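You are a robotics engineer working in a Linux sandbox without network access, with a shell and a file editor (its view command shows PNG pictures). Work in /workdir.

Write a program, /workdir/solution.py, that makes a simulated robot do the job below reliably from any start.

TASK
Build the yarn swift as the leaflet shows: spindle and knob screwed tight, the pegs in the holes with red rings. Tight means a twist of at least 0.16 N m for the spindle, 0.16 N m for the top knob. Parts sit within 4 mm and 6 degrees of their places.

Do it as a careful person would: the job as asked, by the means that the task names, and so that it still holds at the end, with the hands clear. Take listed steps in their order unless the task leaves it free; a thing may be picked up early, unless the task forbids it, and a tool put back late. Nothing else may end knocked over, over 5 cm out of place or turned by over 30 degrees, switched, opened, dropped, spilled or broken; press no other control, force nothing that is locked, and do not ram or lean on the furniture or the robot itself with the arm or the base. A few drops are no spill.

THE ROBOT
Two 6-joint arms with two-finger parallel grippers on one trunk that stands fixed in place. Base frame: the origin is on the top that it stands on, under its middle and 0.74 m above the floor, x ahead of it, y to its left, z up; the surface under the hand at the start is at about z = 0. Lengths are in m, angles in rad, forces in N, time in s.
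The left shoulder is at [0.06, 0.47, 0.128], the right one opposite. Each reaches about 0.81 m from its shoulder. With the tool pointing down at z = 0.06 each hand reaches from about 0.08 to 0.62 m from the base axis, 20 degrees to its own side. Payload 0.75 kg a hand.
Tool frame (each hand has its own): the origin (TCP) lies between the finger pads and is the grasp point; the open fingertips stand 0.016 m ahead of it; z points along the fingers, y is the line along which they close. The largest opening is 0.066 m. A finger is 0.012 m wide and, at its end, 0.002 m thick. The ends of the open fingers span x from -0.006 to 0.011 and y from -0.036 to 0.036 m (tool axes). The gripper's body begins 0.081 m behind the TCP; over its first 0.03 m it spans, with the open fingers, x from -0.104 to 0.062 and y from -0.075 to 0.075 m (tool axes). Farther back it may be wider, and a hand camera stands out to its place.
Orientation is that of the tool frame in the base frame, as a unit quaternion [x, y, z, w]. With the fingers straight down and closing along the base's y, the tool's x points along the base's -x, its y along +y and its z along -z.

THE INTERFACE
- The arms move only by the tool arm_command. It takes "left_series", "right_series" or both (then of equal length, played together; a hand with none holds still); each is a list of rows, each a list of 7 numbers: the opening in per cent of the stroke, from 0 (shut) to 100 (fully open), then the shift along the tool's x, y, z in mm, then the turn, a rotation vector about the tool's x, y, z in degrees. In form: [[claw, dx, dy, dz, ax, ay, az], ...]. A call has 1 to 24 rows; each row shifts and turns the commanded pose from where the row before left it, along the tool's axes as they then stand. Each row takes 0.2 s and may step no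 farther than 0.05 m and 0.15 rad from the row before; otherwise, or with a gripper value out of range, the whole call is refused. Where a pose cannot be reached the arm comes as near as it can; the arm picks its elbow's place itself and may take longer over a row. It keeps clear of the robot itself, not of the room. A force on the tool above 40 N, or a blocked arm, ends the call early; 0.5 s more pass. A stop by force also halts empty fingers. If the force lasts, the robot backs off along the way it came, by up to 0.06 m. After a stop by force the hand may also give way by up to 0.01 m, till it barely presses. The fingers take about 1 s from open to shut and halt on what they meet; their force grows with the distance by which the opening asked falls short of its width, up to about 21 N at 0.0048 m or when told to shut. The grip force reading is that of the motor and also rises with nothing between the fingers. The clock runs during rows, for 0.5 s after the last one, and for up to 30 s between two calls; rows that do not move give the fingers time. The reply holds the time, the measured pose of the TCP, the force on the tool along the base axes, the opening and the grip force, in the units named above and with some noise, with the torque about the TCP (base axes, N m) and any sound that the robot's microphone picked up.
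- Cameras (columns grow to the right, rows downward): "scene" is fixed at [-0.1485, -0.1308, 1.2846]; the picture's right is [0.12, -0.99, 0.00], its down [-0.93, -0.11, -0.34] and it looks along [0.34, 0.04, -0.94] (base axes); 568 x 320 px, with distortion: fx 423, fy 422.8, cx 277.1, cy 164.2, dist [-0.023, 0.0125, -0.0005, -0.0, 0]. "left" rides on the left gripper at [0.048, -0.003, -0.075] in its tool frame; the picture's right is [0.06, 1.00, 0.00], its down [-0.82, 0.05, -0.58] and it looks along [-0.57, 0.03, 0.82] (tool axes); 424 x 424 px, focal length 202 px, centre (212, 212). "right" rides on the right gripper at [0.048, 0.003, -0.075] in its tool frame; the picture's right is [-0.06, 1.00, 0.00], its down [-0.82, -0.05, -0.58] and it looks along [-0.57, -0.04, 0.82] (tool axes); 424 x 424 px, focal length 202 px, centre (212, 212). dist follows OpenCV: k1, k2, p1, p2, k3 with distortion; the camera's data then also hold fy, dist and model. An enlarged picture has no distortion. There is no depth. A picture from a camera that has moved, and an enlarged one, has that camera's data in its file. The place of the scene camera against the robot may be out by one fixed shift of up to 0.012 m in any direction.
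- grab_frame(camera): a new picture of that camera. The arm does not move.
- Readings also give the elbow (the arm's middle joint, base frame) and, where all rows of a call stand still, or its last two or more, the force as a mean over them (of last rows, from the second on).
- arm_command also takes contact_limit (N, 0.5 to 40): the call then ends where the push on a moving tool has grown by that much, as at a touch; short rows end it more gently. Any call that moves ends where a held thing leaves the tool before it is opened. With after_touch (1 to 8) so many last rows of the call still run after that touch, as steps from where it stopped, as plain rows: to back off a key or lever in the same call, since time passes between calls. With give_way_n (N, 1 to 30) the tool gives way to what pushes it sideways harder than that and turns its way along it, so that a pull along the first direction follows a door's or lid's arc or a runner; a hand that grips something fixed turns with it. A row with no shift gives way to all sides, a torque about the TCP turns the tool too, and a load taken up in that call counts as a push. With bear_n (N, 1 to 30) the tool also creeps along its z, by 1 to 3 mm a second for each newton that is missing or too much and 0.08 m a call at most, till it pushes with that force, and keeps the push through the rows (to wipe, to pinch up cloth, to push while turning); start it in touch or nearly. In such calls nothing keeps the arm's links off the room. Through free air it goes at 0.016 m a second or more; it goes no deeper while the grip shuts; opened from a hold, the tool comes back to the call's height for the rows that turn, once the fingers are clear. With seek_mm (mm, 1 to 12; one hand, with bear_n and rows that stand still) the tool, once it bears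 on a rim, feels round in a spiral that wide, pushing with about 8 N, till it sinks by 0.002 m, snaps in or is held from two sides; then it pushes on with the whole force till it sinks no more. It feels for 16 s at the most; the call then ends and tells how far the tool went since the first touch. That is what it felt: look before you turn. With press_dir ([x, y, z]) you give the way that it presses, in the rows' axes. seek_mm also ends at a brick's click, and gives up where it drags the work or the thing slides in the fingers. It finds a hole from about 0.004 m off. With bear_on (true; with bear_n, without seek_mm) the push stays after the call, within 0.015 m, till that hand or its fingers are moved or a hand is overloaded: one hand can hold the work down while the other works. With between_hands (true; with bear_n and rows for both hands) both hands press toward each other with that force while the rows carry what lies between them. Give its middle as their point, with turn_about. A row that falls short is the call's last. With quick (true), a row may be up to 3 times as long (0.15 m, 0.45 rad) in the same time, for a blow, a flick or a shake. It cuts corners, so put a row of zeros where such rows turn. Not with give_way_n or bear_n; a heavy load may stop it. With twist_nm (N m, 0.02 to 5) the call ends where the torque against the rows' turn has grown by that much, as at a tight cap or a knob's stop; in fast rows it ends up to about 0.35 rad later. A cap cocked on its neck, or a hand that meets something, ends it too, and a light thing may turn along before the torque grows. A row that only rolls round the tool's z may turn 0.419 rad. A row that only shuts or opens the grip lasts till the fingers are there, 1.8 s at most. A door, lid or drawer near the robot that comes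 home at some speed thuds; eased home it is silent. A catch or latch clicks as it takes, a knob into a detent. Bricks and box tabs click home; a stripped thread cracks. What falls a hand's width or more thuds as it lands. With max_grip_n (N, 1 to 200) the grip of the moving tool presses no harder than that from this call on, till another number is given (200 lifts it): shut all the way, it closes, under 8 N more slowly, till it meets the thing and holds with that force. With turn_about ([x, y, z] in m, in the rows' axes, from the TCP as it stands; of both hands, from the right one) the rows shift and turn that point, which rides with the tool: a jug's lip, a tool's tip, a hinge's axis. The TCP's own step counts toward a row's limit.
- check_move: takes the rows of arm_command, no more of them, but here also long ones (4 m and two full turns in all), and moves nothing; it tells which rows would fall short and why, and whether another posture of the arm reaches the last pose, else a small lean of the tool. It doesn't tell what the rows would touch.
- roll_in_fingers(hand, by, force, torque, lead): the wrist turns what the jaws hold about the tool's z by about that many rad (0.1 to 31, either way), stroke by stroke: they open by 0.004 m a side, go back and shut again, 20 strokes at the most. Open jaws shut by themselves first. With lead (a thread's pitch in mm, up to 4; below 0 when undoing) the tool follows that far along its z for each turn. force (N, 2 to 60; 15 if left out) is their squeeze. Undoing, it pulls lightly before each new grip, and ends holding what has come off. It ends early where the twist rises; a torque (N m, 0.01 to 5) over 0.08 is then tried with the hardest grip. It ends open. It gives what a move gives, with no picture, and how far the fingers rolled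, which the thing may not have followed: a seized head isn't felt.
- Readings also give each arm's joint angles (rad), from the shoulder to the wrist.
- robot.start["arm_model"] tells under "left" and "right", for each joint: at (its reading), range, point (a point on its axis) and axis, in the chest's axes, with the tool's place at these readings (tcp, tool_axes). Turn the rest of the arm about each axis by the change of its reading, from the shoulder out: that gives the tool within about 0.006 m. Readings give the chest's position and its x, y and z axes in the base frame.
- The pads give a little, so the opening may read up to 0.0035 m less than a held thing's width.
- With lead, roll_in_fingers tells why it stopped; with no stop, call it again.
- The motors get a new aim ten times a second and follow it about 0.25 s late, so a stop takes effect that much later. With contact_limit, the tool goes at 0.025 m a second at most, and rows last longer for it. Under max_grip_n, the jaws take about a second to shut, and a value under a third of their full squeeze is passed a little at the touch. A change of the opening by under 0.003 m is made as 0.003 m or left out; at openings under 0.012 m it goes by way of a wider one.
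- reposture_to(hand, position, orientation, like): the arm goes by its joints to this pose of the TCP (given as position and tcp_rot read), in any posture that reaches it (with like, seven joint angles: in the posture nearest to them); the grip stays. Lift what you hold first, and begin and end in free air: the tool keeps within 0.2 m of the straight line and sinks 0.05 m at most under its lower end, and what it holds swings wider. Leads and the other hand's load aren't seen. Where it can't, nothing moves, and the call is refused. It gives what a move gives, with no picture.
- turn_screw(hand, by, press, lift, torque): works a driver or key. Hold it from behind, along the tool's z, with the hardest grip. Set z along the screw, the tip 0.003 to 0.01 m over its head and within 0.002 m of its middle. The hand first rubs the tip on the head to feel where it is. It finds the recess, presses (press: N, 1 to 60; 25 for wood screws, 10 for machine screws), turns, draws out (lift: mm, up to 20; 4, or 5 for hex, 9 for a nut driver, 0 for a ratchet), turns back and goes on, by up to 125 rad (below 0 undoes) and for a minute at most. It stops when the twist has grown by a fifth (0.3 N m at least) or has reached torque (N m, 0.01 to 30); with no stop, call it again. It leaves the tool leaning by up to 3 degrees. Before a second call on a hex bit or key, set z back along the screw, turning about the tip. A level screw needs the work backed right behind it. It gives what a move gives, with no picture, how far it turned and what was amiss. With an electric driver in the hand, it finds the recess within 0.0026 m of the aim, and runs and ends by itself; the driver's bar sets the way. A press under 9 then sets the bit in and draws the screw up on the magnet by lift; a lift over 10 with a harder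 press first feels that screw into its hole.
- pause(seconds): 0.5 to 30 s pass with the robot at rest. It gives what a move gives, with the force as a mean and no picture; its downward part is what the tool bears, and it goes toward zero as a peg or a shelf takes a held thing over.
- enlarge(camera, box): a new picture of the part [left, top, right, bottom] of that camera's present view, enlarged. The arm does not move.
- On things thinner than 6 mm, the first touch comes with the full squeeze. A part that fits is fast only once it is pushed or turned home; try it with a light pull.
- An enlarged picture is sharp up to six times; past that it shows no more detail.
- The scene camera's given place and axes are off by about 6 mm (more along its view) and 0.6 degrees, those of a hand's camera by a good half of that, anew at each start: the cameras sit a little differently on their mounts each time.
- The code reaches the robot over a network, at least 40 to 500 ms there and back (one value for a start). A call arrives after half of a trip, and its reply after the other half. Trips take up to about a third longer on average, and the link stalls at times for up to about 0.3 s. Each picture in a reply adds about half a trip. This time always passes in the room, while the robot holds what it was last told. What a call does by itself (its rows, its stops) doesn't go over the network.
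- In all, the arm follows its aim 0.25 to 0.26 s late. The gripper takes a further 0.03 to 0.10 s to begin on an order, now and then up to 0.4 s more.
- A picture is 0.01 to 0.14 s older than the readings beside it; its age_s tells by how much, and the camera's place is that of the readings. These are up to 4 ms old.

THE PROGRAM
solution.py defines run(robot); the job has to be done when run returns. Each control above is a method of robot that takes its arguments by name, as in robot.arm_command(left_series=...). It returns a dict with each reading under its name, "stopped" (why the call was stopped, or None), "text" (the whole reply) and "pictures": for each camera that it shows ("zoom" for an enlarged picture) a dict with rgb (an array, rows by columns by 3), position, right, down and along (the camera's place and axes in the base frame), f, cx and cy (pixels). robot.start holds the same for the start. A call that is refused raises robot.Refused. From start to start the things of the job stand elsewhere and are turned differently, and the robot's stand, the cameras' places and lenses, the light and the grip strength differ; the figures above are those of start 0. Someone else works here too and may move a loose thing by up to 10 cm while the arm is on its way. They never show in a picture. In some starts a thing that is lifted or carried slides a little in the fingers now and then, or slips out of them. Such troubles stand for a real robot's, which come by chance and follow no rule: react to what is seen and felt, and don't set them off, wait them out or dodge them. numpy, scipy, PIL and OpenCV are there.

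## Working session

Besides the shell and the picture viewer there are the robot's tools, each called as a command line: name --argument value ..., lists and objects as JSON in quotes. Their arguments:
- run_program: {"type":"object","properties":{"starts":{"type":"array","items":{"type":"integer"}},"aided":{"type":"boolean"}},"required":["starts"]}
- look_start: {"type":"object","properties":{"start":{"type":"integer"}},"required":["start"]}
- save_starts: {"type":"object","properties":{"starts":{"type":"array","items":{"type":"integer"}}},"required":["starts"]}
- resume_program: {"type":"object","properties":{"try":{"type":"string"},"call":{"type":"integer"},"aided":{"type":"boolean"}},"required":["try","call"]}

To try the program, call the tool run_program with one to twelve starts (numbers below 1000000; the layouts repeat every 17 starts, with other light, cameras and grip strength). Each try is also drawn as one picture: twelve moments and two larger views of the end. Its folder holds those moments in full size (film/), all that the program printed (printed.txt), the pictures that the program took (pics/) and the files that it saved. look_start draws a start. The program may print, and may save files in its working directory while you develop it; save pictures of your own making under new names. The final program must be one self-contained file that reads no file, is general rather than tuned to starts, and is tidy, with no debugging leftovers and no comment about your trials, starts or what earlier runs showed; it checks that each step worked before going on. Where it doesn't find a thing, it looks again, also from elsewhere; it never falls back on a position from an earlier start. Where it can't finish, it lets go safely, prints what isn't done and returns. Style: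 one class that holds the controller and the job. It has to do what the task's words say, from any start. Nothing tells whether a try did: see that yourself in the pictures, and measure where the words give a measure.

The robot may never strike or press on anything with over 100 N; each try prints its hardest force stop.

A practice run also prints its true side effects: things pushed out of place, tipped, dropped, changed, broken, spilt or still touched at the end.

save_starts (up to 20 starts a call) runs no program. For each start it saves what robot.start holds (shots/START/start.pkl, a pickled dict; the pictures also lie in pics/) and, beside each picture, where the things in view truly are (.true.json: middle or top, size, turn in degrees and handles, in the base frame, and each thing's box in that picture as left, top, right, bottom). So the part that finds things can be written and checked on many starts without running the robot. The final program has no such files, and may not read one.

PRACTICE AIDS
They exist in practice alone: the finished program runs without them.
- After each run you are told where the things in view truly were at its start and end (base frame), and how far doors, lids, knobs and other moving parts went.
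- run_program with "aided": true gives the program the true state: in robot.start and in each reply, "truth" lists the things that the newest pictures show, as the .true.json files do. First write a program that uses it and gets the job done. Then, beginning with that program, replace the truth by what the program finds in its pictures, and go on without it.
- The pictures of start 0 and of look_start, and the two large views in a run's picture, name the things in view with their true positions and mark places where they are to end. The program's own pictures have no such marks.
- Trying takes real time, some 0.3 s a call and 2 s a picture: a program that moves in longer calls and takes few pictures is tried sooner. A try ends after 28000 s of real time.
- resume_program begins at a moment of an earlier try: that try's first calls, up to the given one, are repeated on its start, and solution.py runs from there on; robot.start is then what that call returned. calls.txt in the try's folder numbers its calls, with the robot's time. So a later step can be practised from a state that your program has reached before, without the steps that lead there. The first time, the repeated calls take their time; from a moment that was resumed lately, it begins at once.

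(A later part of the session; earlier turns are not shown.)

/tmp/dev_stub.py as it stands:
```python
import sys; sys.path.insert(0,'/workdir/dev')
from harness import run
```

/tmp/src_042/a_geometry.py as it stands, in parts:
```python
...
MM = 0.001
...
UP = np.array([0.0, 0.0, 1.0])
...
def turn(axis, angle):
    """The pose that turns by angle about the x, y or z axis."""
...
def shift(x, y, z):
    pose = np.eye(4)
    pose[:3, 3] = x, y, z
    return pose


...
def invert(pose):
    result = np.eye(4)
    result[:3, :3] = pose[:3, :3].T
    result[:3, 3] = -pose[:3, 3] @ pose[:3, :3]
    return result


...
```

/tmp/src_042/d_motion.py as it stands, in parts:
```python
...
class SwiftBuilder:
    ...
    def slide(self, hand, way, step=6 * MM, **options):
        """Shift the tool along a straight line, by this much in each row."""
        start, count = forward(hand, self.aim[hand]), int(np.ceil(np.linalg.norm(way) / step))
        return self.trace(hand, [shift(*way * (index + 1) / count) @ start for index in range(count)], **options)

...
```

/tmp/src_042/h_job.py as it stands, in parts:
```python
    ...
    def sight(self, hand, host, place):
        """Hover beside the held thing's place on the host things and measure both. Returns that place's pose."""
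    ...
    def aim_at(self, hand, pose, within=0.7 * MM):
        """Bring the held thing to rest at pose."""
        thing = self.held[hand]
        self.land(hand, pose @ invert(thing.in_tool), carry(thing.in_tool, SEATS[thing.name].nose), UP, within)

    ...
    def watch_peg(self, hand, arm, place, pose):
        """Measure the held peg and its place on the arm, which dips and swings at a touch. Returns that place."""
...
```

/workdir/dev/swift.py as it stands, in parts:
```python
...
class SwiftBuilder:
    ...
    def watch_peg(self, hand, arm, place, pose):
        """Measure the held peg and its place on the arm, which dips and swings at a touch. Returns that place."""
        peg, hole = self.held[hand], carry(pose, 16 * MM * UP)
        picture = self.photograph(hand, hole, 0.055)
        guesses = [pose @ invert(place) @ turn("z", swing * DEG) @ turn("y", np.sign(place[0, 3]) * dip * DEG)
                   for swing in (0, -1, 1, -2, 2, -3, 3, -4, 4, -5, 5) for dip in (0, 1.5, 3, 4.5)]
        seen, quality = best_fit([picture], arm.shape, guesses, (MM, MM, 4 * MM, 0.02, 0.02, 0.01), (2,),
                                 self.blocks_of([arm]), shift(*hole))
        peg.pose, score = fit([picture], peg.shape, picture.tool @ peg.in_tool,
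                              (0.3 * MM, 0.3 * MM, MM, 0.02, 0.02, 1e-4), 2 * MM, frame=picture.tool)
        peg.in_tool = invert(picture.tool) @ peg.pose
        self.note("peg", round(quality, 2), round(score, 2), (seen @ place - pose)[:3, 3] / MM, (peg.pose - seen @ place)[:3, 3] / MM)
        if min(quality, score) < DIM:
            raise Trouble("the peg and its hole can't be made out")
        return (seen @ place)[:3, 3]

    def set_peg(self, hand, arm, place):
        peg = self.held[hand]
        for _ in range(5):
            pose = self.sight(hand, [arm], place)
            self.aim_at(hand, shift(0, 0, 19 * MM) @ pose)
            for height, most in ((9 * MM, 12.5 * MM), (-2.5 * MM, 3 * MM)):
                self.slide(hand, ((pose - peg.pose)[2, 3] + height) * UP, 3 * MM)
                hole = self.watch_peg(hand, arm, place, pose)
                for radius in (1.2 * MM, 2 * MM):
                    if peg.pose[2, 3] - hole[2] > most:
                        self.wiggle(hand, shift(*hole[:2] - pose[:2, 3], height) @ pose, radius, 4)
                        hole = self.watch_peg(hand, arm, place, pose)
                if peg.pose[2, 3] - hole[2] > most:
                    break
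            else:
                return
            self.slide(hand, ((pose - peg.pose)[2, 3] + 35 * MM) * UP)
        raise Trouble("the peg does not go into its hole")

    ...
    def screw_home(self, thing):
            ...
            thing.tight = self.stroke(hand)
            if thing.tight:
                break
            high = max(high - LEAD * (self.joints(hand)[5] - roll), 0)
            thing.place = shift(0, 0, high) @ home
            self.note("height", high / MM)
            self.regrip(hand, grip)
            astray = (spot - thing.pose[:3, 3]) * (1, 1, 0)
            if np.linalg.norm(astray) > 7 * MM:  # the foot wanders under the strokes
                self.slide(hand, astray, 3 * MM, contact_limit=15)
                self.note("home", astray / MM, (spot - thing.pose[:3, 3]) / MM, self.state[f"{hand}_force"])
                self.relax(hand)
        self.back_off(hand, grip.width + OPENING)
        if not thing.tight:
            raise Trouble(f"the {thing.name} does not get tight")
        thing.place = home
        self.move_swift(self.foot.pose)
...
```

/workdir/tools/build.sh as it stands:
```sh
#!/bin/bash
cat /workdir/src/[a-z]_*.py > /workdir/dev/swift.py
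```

```bash
cd /workdir && cat > /tmp/e.py <<'EOF'
from tools.ed import *
sub('h_job','''            pose = self.sight(hand, [arm], place)
            self.aim_at(hand, shift(0, 0, 19 * MM) @ pose)
            for height, most in ((9 * MM, 12.5 * MM), (-2.5 * MM, 3 * MM)):
                self.slide(hand, ((pose - peg.pose)[2, 3] + height) * UP, 3 * MM)
                hole = self.watch_peg(hand, arm, place, pose)
''','''            seen = self.sight(hand, [arm], place)
            raised = max((seen - arm.pose @ place)[2, 3] - 1.5 * MM, 0)  # an end that is tipped up yields to a touch
            pose = seen @ invert(place) @ turn("y", raised / place[0, 3]) @ place
            self.aim_at(hand, shift(0, 0, 19 * MM + raised) @ pose)
            for height, most in ((9 * MM, 12.5 * MM), (-2.5 * MM, 3 * MM)):
                self.slide(hand, ((pose - peg.pose)[2, 3] + height) * UP, 3 * MM)
                hole = self.watch_peg(hand, arm, place, seen)
''')
sub('h_job','''                        hole = self.watch_peg(hand, arm, place, pose)
''','''                        hole = self.watch_peg(hand, arm, place, seen)
''')
sub('h_job','''            self.slide(hand, ((pose - peg.pose)[2, 3] + 35 * MM) * UP)''','''            self.slide(hand, ((seen - peg.pose)[2, 3] + 35 * MM) * UP)''')
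sub('h_job','for dip in (0, 1.5, 3, 4.5)]','for dip in (0, 1.5, 3, 4.5, 6)]')
sub('h_job','if np.linalg.norm(astray) > 7 * MM:','if np.linalg.norm(astray) > 13 * MM:')
EOF
PYTHONPATH=. python3 /tmp/e.py && diff -r src /tmp/src_042; cat src/e_find.py src/f_plan.py
```

```text
diff -r src/h_job.py /tmp/src_042/h_job.py
273c273
<                    for swing in (0, -1, 1, -2, 2, -3, 3, -4, 4, -5, 5) for dip in (0, 1.5, 3, 4.5, 6)]
---
>                    for swing in (0, -1, 1, -2, 2, -3, 3, -4, 4, -5, 5) for dip in (0, 1.5, 3, 4.5)]
287,290c287,288
<             seen = self.sight(hand, [arm], place)
<             raised = max((seen - arm.pose @ place)[2, 3] - 1.5 * MM, 0)  # an end that is tipped up yields to a touch
<             pose = seen @ invert(place) @ turn("y", raised / place[0, 3]) @ place
<             self.aim_at(hand, shift(0, 0, 19 * MM + raised) @ pose)
---
>             pose = self.sight(hand, [arm], place)
>             self.aim_at(hand, shift(0, 0, 19 * MM) @ pose)
293c291
<                 hole = self.watch_peg(hand, arm, place, seen)
---
>                 hole = self.watch_peg(hand, arm, place, pose)
297c295
<                         hole = self.watch_peg(hand, arm, place, seen)
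---
>                         hole = self.watch_peg(hand, arm, place, pose)
302c300
<             self.slide(hand, ((seen - peg.pose)[2, 3] + 35 * MM) * UP)
---
>             self.slide(hand, ((pose - peg.pose)[2, 3] + 35 * MM) * UP)
401c399
<             if np.linalg.norm(astray) > 13 * MM:  # the foot wanders under the strokes
---
>             if np.linalg.norm(astray) > 7 * MM:  # the foot wanders under the strokes

    # ---- finding things

    def blocks_of(self, without):
        return [item for thing in self.things if not any(thing is other for other in without)
                for item in thing.shape.blocks(thing.pose)]

    def count_votes(self, pictures, centre=None, radius=0.0):
        """The colour votes for the whole table or round centre; notes where the table is bare."""
        first, last = np.zeros(2, int), np.array(self.bare.shape)
        if centre is not None:
            first, last = np.clip((centre[:2] + [[-radius], [radius]] - TABLE[0]) / CELL, 0, last).astype(int)
        grid = vote(pictures, TABLE[0] + first * CELL, last - first)
        self.bare[first[0]:last[0], first[1]:last[1]] += grid.votes[:, :, 0, COLOURS.index("table")]
        return grid

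    def is_bare(self, points):
        cells = np.clip(np.rint((points[..., :2] - TABLE[0]) / CELL).astype(int), 0, np.array(self.bare.shape) - 1)
        return self.bare[cells[..., 0], cells[..., 1]] > 0.8

    def odd_places(self, thing, grid):
        """Where a thing that has fallen might lie: on the swift, or on or against something else."""
        seat, others = SEATS[thing.name], self.blocks_of([thing]) + robot_blocks() + self.furniture
        seats = [shift(0, 0, high) @ seat.place for high in (0, seat.depth)]
        places = [self.foot.pose @ place for place in (self.holes.values() if thing.name == "peg" else seats)]
        places = [pose for pose in places if thing.name != "peg" or distances(others, carry(pose, [0.05 * UP]))[0] > 0]
        return places + [pose for pose in candidates(grid, thing.name, others, ODD_RESTS[thing.name])
                         if distances(others, carry(pose, thing.shape.skin)).min() < 8 * MM][:20]

    def doubt(self, thing, pose):
        """How far to distrust a find: it was missed there, or that spot looked so when the thing was seen elsewhere."""
        middle = carry(pose, thing.shape.middle)
        if thing.shape.size > 0.06:
            return 0.0
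        doubt = 0.12 * sum(np.linalg.norm(middle - place) < 0.02 for place in thing.misses)
        sightings = [place for other in [*self.pegs, thing] if other.name == thing.name for place in other.sightings]
        if sightings and np.linalg.norm(sightings - middle, axis=1).min() > 0.02:
            views = best_views(self.first_survey, thing.shape, pose, ())
            doubt += 1.5 * max(grade(views, thing.shape, pose, ())[1] - 0.2, 0)
        return doubt

    def detect(self, thing, pictures, grid=None, guesses=(), least=FAIR):
        """Look for the thing at the guessed poses or where the votes suggest it. Sets its pose if it is there."""
        hiding = self.blocks_of([thing]) + robot_blocks()
        if grid:
            guesses = candidates(grid, thing.name, hiding + self.furniture, RESTS[thing.name])[:16]
        pose, score = find(pictures, thing.name, guesses, hiding, lambda pose: self.doubt(thing, pose) if grid else 0)
        if grid and self.swift and thing.name in ODD_RESTS and score < CLEAR:
            odd = find(pictures, thing.name, self.odd_places(thing, grid), hiding, lambda pose: self.doubt(thing, pose))
            pose, score = odd if odd[1] > score + 0.04 else (pose, score)
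        self.note("detect", thing.name, round(score, 2), pose is not None and describe(thing.shape, pose))
        thing.hint = pose
        if score < least:
            return False
        thing.pose = upright_spin(thing.shape, pose)
        thing.sightings += [] if grid else [carry(pose, thing.shape.middle)]
        if not self.known(thing):
            self.things.append(thing)
        return True

    def forget(self, thing):
        self.things = [other for other in self.things if other is not thing]

    def stock(self, rack, pictures):
        """Note the pegs that stand in the rack."""
        for peg in self.pegs:
            if peg.rack is rack:
                self.forget(peg)
                peg.rack = None
        for side in (-1, 1):
            peg = next((peg for peg in self.pegs if not self.known(peg)), None)
            if peg and self.detect(peg, pictures, guesses=[rack.pose @ shift(side * 50 * MM, 0, 8 * MM)], least=0.25):
                peg.rack = rack

    def known(self, thing):
        return any(thing is other for other in self.things)

    def take_stock(self, pictures, wanted=()):
        """Find in pictures of the whole table whatever is not known yet; pegs outside the racks only if wanted."""
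        grid = self.count_votes(pictures)
        for thing in [self.foot, *(self.parts[name] for name in ARMS), *self.racks, *self.parts.values(), *wanted]:
            if not self.known(thing) and self.detect(thing, pictures, grid) and thing.name == "rack":
                self.stock(thing, pictures)

    def lookers(self, point):
        """The hands in the order in which they should look at point: empty ones first, then the nearer one."""
        return sorted(SIDES, key=lambda hand: (bool(self.held[hand]), np.linalg.norm(shoulder(hand) - point)))

    def views_of(self, point, distance, radii, count, without=()):
        """Pictures from several directions, enlarged to each of the radii (None: whole) round point."""
        sights, pictures = [], []
        for hand in self.lookers(point):
            if not sights:
                self.park(OTHER[hand])
                self.set_gap(hand, 0 if self.held[hand] else FULL_GAP)
                while len(sights) < count:
                    sight = self.go_to_view(hand, point, distance, without, sights)
                    if sight is None:
                        break
                    sights.append(sight)
                    pictures += [self.photograph(hand, point if radius else None, radius) for radius in radii]
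        return pictures

    def close_ups(self, thing):
        point, size = carry(thing.pose, thing.shape.middle), thing.shape.size
        if thing is self.foot:
            point, size = point + 0.035 * UP, max(0.09, *(other.shape.size for other in self.swift))
        radii = [size + 0.015] + [0.05] * int(size > 0.1)
        return self.views_of(point, 0.16 + 0.3 * size, radii, 2, [thing, *self.swift])

    def look_round(self, thing, points):
        """Look for the thing round the points."""
        pictures = []
        for point in points:
            pictures += self.views_of(point * (1, 1, 0) + 0.02 * UP, 0.24, [None], 4 // len(points), self.things)
        return self.detect(thing, pictures, self.count_votes(pictures, np.mean(points, 0), 0.2 + thing.shape.size))

    def search(self, thing):
        """Find a thing that isn't where it was: round that place, all over the table, then under the loose arms."""
        self.note("search", thing.name)
        self.forget(thing)
        if thing.rack:
            rack, thing.rack = thing.rack, None
            self.measure(rack)
            raise Trouble("a peg is not where it was in its rack")
        if thing.pose is not None:
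            thing.misses.append(carry(thing.pose, thing.shape.middle))
            thing.pose = None
            if len(thing.misses) % 3 and self.look_round(thing, thing.misses[:1]):
                return
        if self.surveys < SURVEYS_AT_MOST:
            self.take_stock(self.survey(), [thing])
        if not self.known(thing) and thing.hint is not None:
            self.look_round(thing, [carry(thing.hint, thing.shape.middle)])
        for arm in (self.parts["dark arm"], self.parts["pale arm"]):
            if not self.known(thing) and thing.name == "washer" and self.known(arm):
                place = arm.pose
                self.set_aside(arm, [block(place, (-0.23, 0.23), (-0.04, 0.04), (-0.03, 0.03))])
                self.look_round(thing, carry(place, [[-0.11, 0, 0], [0.11, 0, 0]]))
        if not self.known(thing):
            raise Trouble(f"the {thing.name} is nowhere to be seen")

    def measure(self, thing):
        """Measure from close by how the thing lies, searching for it if it has gone."""
        for _ in range(4):
            if not self.known(thing):
                self.search(thing)
            pictures, blocks = self.close_ups(thing), self.blocks_of([thing])
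            nearby = fit(pictures, thing.shape, thing.pose, (0.02, 0.02, MM, 0.001, 0.001, 0.1), 12 * MM)[0]
            guesses = other_rests(thing) + [nearby]
            if thing.name in ARMS:
                guesses = [how_arm_lies(pictures, thing.shape, guesses, blocks)]
            elif thing.name in ODD_RESTS and thing.misses:
                guesses = any_rests(pictures, thing, blocks) + guesses
            if self.detect(thing, pictures, guesses=guesses, least=CLOSE_UP_GRADES.get(thing.name, 0.45)):
                if thing.name == "washer":  # both faces are alike
                    thing.pose = min(thing.pose, rolled(thing, np.pi), key=lambda pose: min(
                        [grasp.cost for grasp in self.grasps(thing, pose)] + [99 - pose[2, 2]]))
                elif thing.name == "rack":
                    self.stock(thing, self.views_of(thing.pose[:3, 3] + 0.06 * UP, 0.22, [0.1], 2, [thing, *self.pegs]))
                elif thing.shape.round and not thing.rack:
                    thing.pose = upright_spin(thing.shape, right_way_up(pictures, thing, blocks))
                thing.misses = []
                return
            self.forget(thing)
        raise Trouble(f"the {thing.name} could not be measured")

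    # ---- planning

    def posture_cost(self, hand, tool):
        """How awkward the tool pose is for the arm; infinite out of its range."""
        q = self.within_range(hand, tool, 0.01)
        if q is None:
            return np.inf
        low, high = joint_range(hand) + self.offset[hand]
        cramped = 0.4 * np.exp(-np.minimum(q - low, high - q) / 0.08).sum() + np.exp((low[2] - q[2]) / 0.15)
        shunned = sum(np.exp(-((q - goal)**2).sum() / 0.2) for side, goal in self.mishaps if side == hand)
        return cramped + shunned + 0.1 * abs(q[3]) + 0.03 * abs(q[5])

    def best_grasp(self, hand, thing, pose, grip, rise, screwing=False, leeway=LEEWAYS[0]):
        """The best way for this hand to have this grip on the thing at pose and to lift it by rise, or None."""
        opening, margin, leans = leeway
        pads, gap, options = grip.tool @ shift(0, 0, 8 * MM), grip.width + opening, []
        hold = invert(thing.in_tool) if self.held[hand] is thing and grip is thing.grip and not screwing else grip.tool
        for angle, lean in itertools.product(range(0, 360, 15 if thing.shape.round else 180), leans):
            spin = turn("z", angle * DEG) @ pads @ turn("x", lean * DEG) @ invert(pads)
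            tool = pose @ spin @ hold
            cost = grip.cost + 0.5 * (1 + tool[2, 2])
            cost += max(self.posture_cost(hand, shift(0, 0, up) @ tool) for up in (0, rise))
            if screwing and cost < np.inf:
                cost += abs(joints_for(hand, tool)[5] + STROKE / 2)
            options.append((cost, spin, tool))
        floor = min(carry(pose, thing.shape.skin)[:, 2].min(), 5 * MM) - 6 * MM
        best, room = None, None
        for cost, spin, tool in sorted(options, key=lambda option: option[0]):
            if cost >= (best.cost if best else np.inf):
                break
            room = room or self.room_test(hand, gap, thing, floor)
            stations = [tool, shift(0, 0, rise) @ tool, *(tool @ shift(0, 0, -STANDOFF / part) for part in (1, 2))]
            if screwing:
                rolls = np.linspace(-1, 1, 7) * STROKE / 2 - joints_for(hand, tool)[5]
                stations += [tool @ turn("z", roll) for roll in rolls]
            least = np.inf
            for station in stations:
                q = self.within_range(hand, station, 0.01) if least >= margin else None
                least = -1 if q is None else min(least, room(q))
            if least >= margin:
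                tips = tool_balls(tool, gap)[:, :3]
                cost += 4 * MM / max(least, MM + least / 2) + 0.3 * (~self.is_bare(tips[tips[:, 2] < 13 * MM])).sum()
                if not best or cost < best.cost:
                    best = Record(cost=cost, hand=hand, grip=grip, spin=spin, gap=gap)
        return best

    def headroom(self, thing):
        """How far, up to 0.1 m, the thing can be lifted straight up."""
        skin, blocks = carry(thing.pose, thing.shape.skin), self.obstacles([thing])
        least = min(distances(blocks, skin).min() - 2 * MM, 10 * MM)
        rises = np.arange(10, 100, 5) * MM
        return next((rise for rise in rises if distances(blocks, skin + (rise + 5 * MM) * UP).min() < least), 0.1)

    def grip_choices(self, thing):
        """Each hand with each of the thing's grips, and with the one that it has on it."""
        choices = list(itertools.product(SIDES, GRIPS[thing.name]))
        own = self.holder(thing) and all(grip is not thing.grip for _, grip in choices)
        return choices + [(self.holder(thing), thing.grip)] * bool(own)

    def grasps(self, thing, pose, leeway=LEEWAYS[0]):
        found = [self.best_grasp(hand, thing, pose, grip, 35 * MM, leeway=leeway)
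                 for hand, grip in self.grip_choices(thing)]
        return sorted(filter(None, found), key=lambda grasp: grasp.cost)

    def picks(self, thing):
        """The grasps that the thing can be taken with, or the one that it is held with."""
        if self.holder(thing):
            return [Record(cost=0.0, hand=self.holder(thing), grip=thing.grip)]
        return next(filter(None, (self.grasps(thing, thing.pose, leeway) for leeway in LEEWAYS)), [])

    def puts(self, thing, pose):
        """The grasps with which the thing can be built in at pose."""
        found = [self.best_grasp(hand, thing, pose, grip, SEATS[thing.name].depth + HOVER, thing.name in SCREWS)
                 for hand, grip in self.grip_choices(thing) if grip.final]
        return sorted(filter(None, found), key=lambda grasp: grasp.cost)

    def meeting(self, thing, pick, put):
        """Where one hand can pass the thing to the other: the giver's joint angles and the taker's spin, or None."""
        def sweep(tool, width):
            return np.vstack([tool_balls(tool, width)] + [tool_balls(tool @ shift(0, 0, -back), width + OPENING)
                                                          for back in (0, 0.015, 0.03, 0.05)])

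        giving = sweep(pick.grip.tool, pick.grip.width)
        spins = [turn("z", spin * DEG) for spin in range(0, 360, 45 if thing.shape.round else 180)]
        spins = [(spin, ball_distance(giving, sweep(spin @ put.grip.tool, put.grip.width))) for spin in spins]
        spins = [(spin, room) for spin, room in spins if room > 2 * MM]
        random, options = np.random.default_rng(0), []
        for _ in range(1500 if spins else 0):
            point = random.uniform((0.22, -0.15, 0.17), (0.4, 0.15, 0.27))
            yaw, pitch, roll = random.uniform((-np.pi, 0, -np.pi), (np.pi, 1.6, np.pi))
            giver = pointing(point, yaw, pitch) @ turn("z", roll)
            cost = self.posture_cost(pick.hand, giver) + self.posture_cost(pick.hand, giver @ shift(0, 0, -STANDOFF))
            for spin, room in spins if cost < np.inf else ():
                taker = giver @ invert(pick.grip.tool) @ spin @ put.grip.tool
                more = self.posture_cost(put.hand, taker) + self.posture_cost(put.hand, taker @ shift(0, 0, -STANDOFF))
                more += 4 * MM / room + giver[2, 2] + taker[2, 2] + 3 * point[2]
                options.append((cost + more, giver, taker, spin))
        blocks = self.obstacles([thing])
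        for cost, giver, taker, spin in sorted(options, key=lambda option: option[0])[:40]:
            arms = [(hand, joints_for(hand, tool @ shift(0, 0, -back)))
                    for hand, tool in ((pick.hand, giver), (put.hand, taker)) for back in (0, STANDOFF)]
            first, second = (arm_balls(*arms[index], FULL_GAP)[0][-14:] for index in (0, 2))
            skin = carry(giver @ invert(pick.grip.tool), thing.shape.skin)
            rooms = [ball_distance(first, second), distances(blocks, skin).min(), skin[:, 2].min() - 0.03]
            rooms += [self.room_test(hand, FULL_GAP, thing)(q) for hand, q in arms]
            if cost < np.inf and min(rooms) > 0.025:
                return Record(q=arms[0][1], spin=spin)
        return None

    def best_way(self, thing, picks, puts):
        """The best pair of a pick and a put, by one hand or with a handover, or None."""
        pairs = [(pick.cost + put.cost + 1.5 * (pick.hand != put.hand), pick, put) for pick in picks for put in puts
                 if pick.hand != put.hand and thing.name != "washer" or pick.hand == put.hand and pick.grip is put.grip]
        for index, (cost, pick, put) in enumerate(sorted(pairs, key=lambda pair: pair[0])):
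            meeting = self.meeting(thing, pick, put) if pick.hand != put.hand and index < 30 else None
            if meeting or pick.hand == put.hand:
                return Record(cost=cost, pick=pick, put=put, meeting=meeting)
        return None

    def free_spots(self, thing, keep_off):
        """Poses in which the thing could lie on the bare table, the nearest first."""
        shape = thing.shape
        rest = resting(thing.name, *{"spindle": (14.5, 90), "peg": (9, 88)}.get(thing.name, (shape.middle[2] / MM,)))
        skin = carry(rest, shape.skin)
        round_it = np.vstack([skin + [x, y, 0] for x in (-0.02, 0, 0.02) for y in (-0.02, 0, 0.02)])
        blocks, spots = self.obstacles([thing]) + list(keep_off), []
        yaws = range(0, 1 if thing.name in ("washer", "knob") else 180, 15)
        for x, y, yaw in itertools.product(np.arange(0.14, 0.5, 0.02), np.arange(-0.56, 0.44, 0.02), yaws):
            place = shift(x, y, 0) @ turn("z", yaw * DEG)
            if self.is_bare(place[:3, 3]) and self.is_bare(carry(place, round_it)).all():
                room = distances(blocks, carry(place, skin)).min()
                if room > 0.025:
                    far = sum(np.linalg.norm(place[:2, 3] - other.pose[:2, 3]) for other in (thing, self.foot))
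                    spots.append((far + 0.008 / room, place @ rest))
        spots = sorted(spots, key=lambda spot: spot[0])
        while spots:
            yield spots[0][1]
            spots = [spot for spot in spots if np.linalg.norm(spot[1][:2] - spots[0][1][:2]) > 0.05]

    def cross_yaw(self):
        """The way to lay the pale arm so that both arms lie clear and every part can be brought to its place."""
        arms = [self.parts["pale arm"], self.parts["dark arm"]]
        blocks, options = self.obstacles([self.foot, *self.parts.values()]), []
        for yaw in np.arange(0, 180, 4) * DEG:
            seats = [shift(*self.foot.pose[:3, 3]) @ turn("z", yaw) @ SEATS[arm.name].place for arm in arms]
            skin = np.vstack([carry(seat, arms[0].shape.skin) for seat in seats])
            room = min(distances(blocks, skin + height * UP).min() for height in (0, 0.03, 0.06))
            if room > 6 * MM:
                options.append((0.03 / min(room, 0.06), yaw, seats))
        best = (np.inf, None)
        for cost, yaw, seats in sorted(options, key=lambda option: option[0])[:30]:
            with self.supposing(arms):
                for thing, seat in zip(arms, seats):
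                    if cost < best[0]:
                        cost += self.effort(thing, seat)
                        thing.pose = seat
                if cost < best[0] and self.known(self.parts["knob"]):
                    cost += 0.5 * min([pick.cost for pick in self.picks(self.parts["knob"])] + [40])
                for seat, side in itertools.product(seats, (-1, 1)):
                    hole = seat @ shift(side * 0.15, 0, 0) @ SEATS["peg"].place
                    if cost < best[0]:
                        cost += 0.5 * min([put.cost for put in self.puts(self.pegs[0], hole)] + [40])
            best = min(best, (cost, yaw), key=lambda item: item[0])
        self.note("cross", best)
        if best[1] is None:
            raise Trouble("the arms have no room on the foot")
        return best[1]

    @contextlib.contextmanager
    def supposing(self, things, way=(0, 0, 0)):
        """Within this, the things are shifted by way and their poses may be changed on trial."""
        poses = [thing.pose for thing in things]
        for thing in things:
            thing.pose = shift(*way) @ thing.pose
        try:
            yield
        finally:
            for thing, pose in zip(things, poses):
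                thing.pose = pose

    def effort(self, thing, pose):
        """Roughly how hard it is to bring the thing to pose."""
        picks, puts = self.picks(thing) if self.known(thing) else [], self.puts(thing, pose)
        costs = [pick.cost + put.cost + 2.5 * (pick.hand != put.hand or pick.grip is not put.grip)
                 for pick in picks for put in puts]
        return min(costs + [put.cost + 20 for put in puts] + [100]) + 4 * (bool(picks) and self.headroom(thing) < 0.1)

    def can_screw(self, margin):
        """Whether the screws can be turned with the foot where it is, and anywhere within margin of that."""
        places = [shift(x, y, 0) @ self.foot.pose for x, y in margin * np.array([(-1, 0), (1, 0), (0, -1), (0, 1)])]

        def turns(hand, name):
            poses = [foot @ SEATS[name].place for foot in places]
            rise = SEATS[name].depth + HOVER
            return all(self.best_grasp(hand, self.parts[name], pose, GRIPS[name][0], rise, True) for pose in poses)

        return all(any(turns(hand, name) for hand in SIDES) for name in SCREWS if not self.parts[name].tight)

    def best_press(self, group, way):
        """The best hand, and its pose with the shut fingertips on the first thing of the group, to drag that by way."""
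        thing, ahead, options = group[0], unit(way), []
        for offset in PRESS_SPOTS.get(thing.name, np.zeros((1, 3))) @ thing.pose[:3, :3].T:
            line = carry(thing.pose, thing.shape.middle) + offset + np.outer(np.arange(60, -20, -1) * MM, UP)
            spot = line[(distances(thing.shape.blocks(thing.pose), line) < 0).argmax()]
            astray = np.linalg.norm(offset[:2] - ahead[:2] * max(offset @ ahead, 0))
            for hand, yaw, pitch in itertools.product(SIDES, range(0, 360, 30), (0, 20, 35, 50)):
                if astray < 0.02 + 0.04 * thing.shape.round:
                    tool = pointing(spot, yaw * DEG, pitch * DEG) @ shift(*-FINGERTIP)
                    cost = self.posture_cost(hand, tool) + self.posture_cost(hand, shift(*way) @ tool)
                    options.append((cost + 30 * astray + 0.02 * pitch, hand, tool))

        def clear(hand, tool, share):
            with self.supposing(group, share * way):
                qs = [self.within_range(hand, shift(*share * way + high * UP) @ tool) for high in (0, STANDOFF)]
                return all(q is not None and self.room_test(hand, 0, thing, -0.01)(q) > 4 * MM for q in qs)

        return next(((hand, tool) for cost, hand, tool in sorted(options, key=lambda option: option[0])
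                     if cost < np.inf and all(clear(hand, tool, share) for share in (0, 1, 0.5))), None)

    def best_drag(self, group, suits):
        """How to drag the group of things to the nearest place that suits: the hand, its pose and the way, or None."""
        blocks, own = self.obstacles(group), group[0].shape.blocks(group[0].pose)
        skin = np.vstack([carry(thing.pose, thing.shape.skin) for thing in group])
        least = min(distances(blocks, skin).min() - 3 * MM, 3 * MM)
        for length, angle in itertools.product((0.025, 0.04, 0.06, 0.09, 0.13, 0.2, 0.3), np.arange(0, 360, 15) * DEG):
            way = length * np.array([np.cos(angle + yaw_of(group[0].pose)), np.sin(angle + yaw_of(group[0].pose)), 0])
            swept = np.vstack([skin + share * way for share in np.linspace(0.2, 1, 5)])
            unseen = ~self.is_bare(swept) & (swept[:, 2] < 0.02) & (distances(own, swept) > 0.015)
            if distances(blocks, swept).min() > least and unseen.mean() < 0.03:
                with self.supposing(group, way):
                    suited = suits()
                press = suited and self.best_press(group, way)
                if press:
                    return *press, way
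        return None
```

```bash
cd /workdir && tools/build.sh && cp /tmp/dev_stub.py solution.py && echo '{"recover":1,"troubles":12,"real":5800}' > dev/cfg.json
```

```text
(no output)
```

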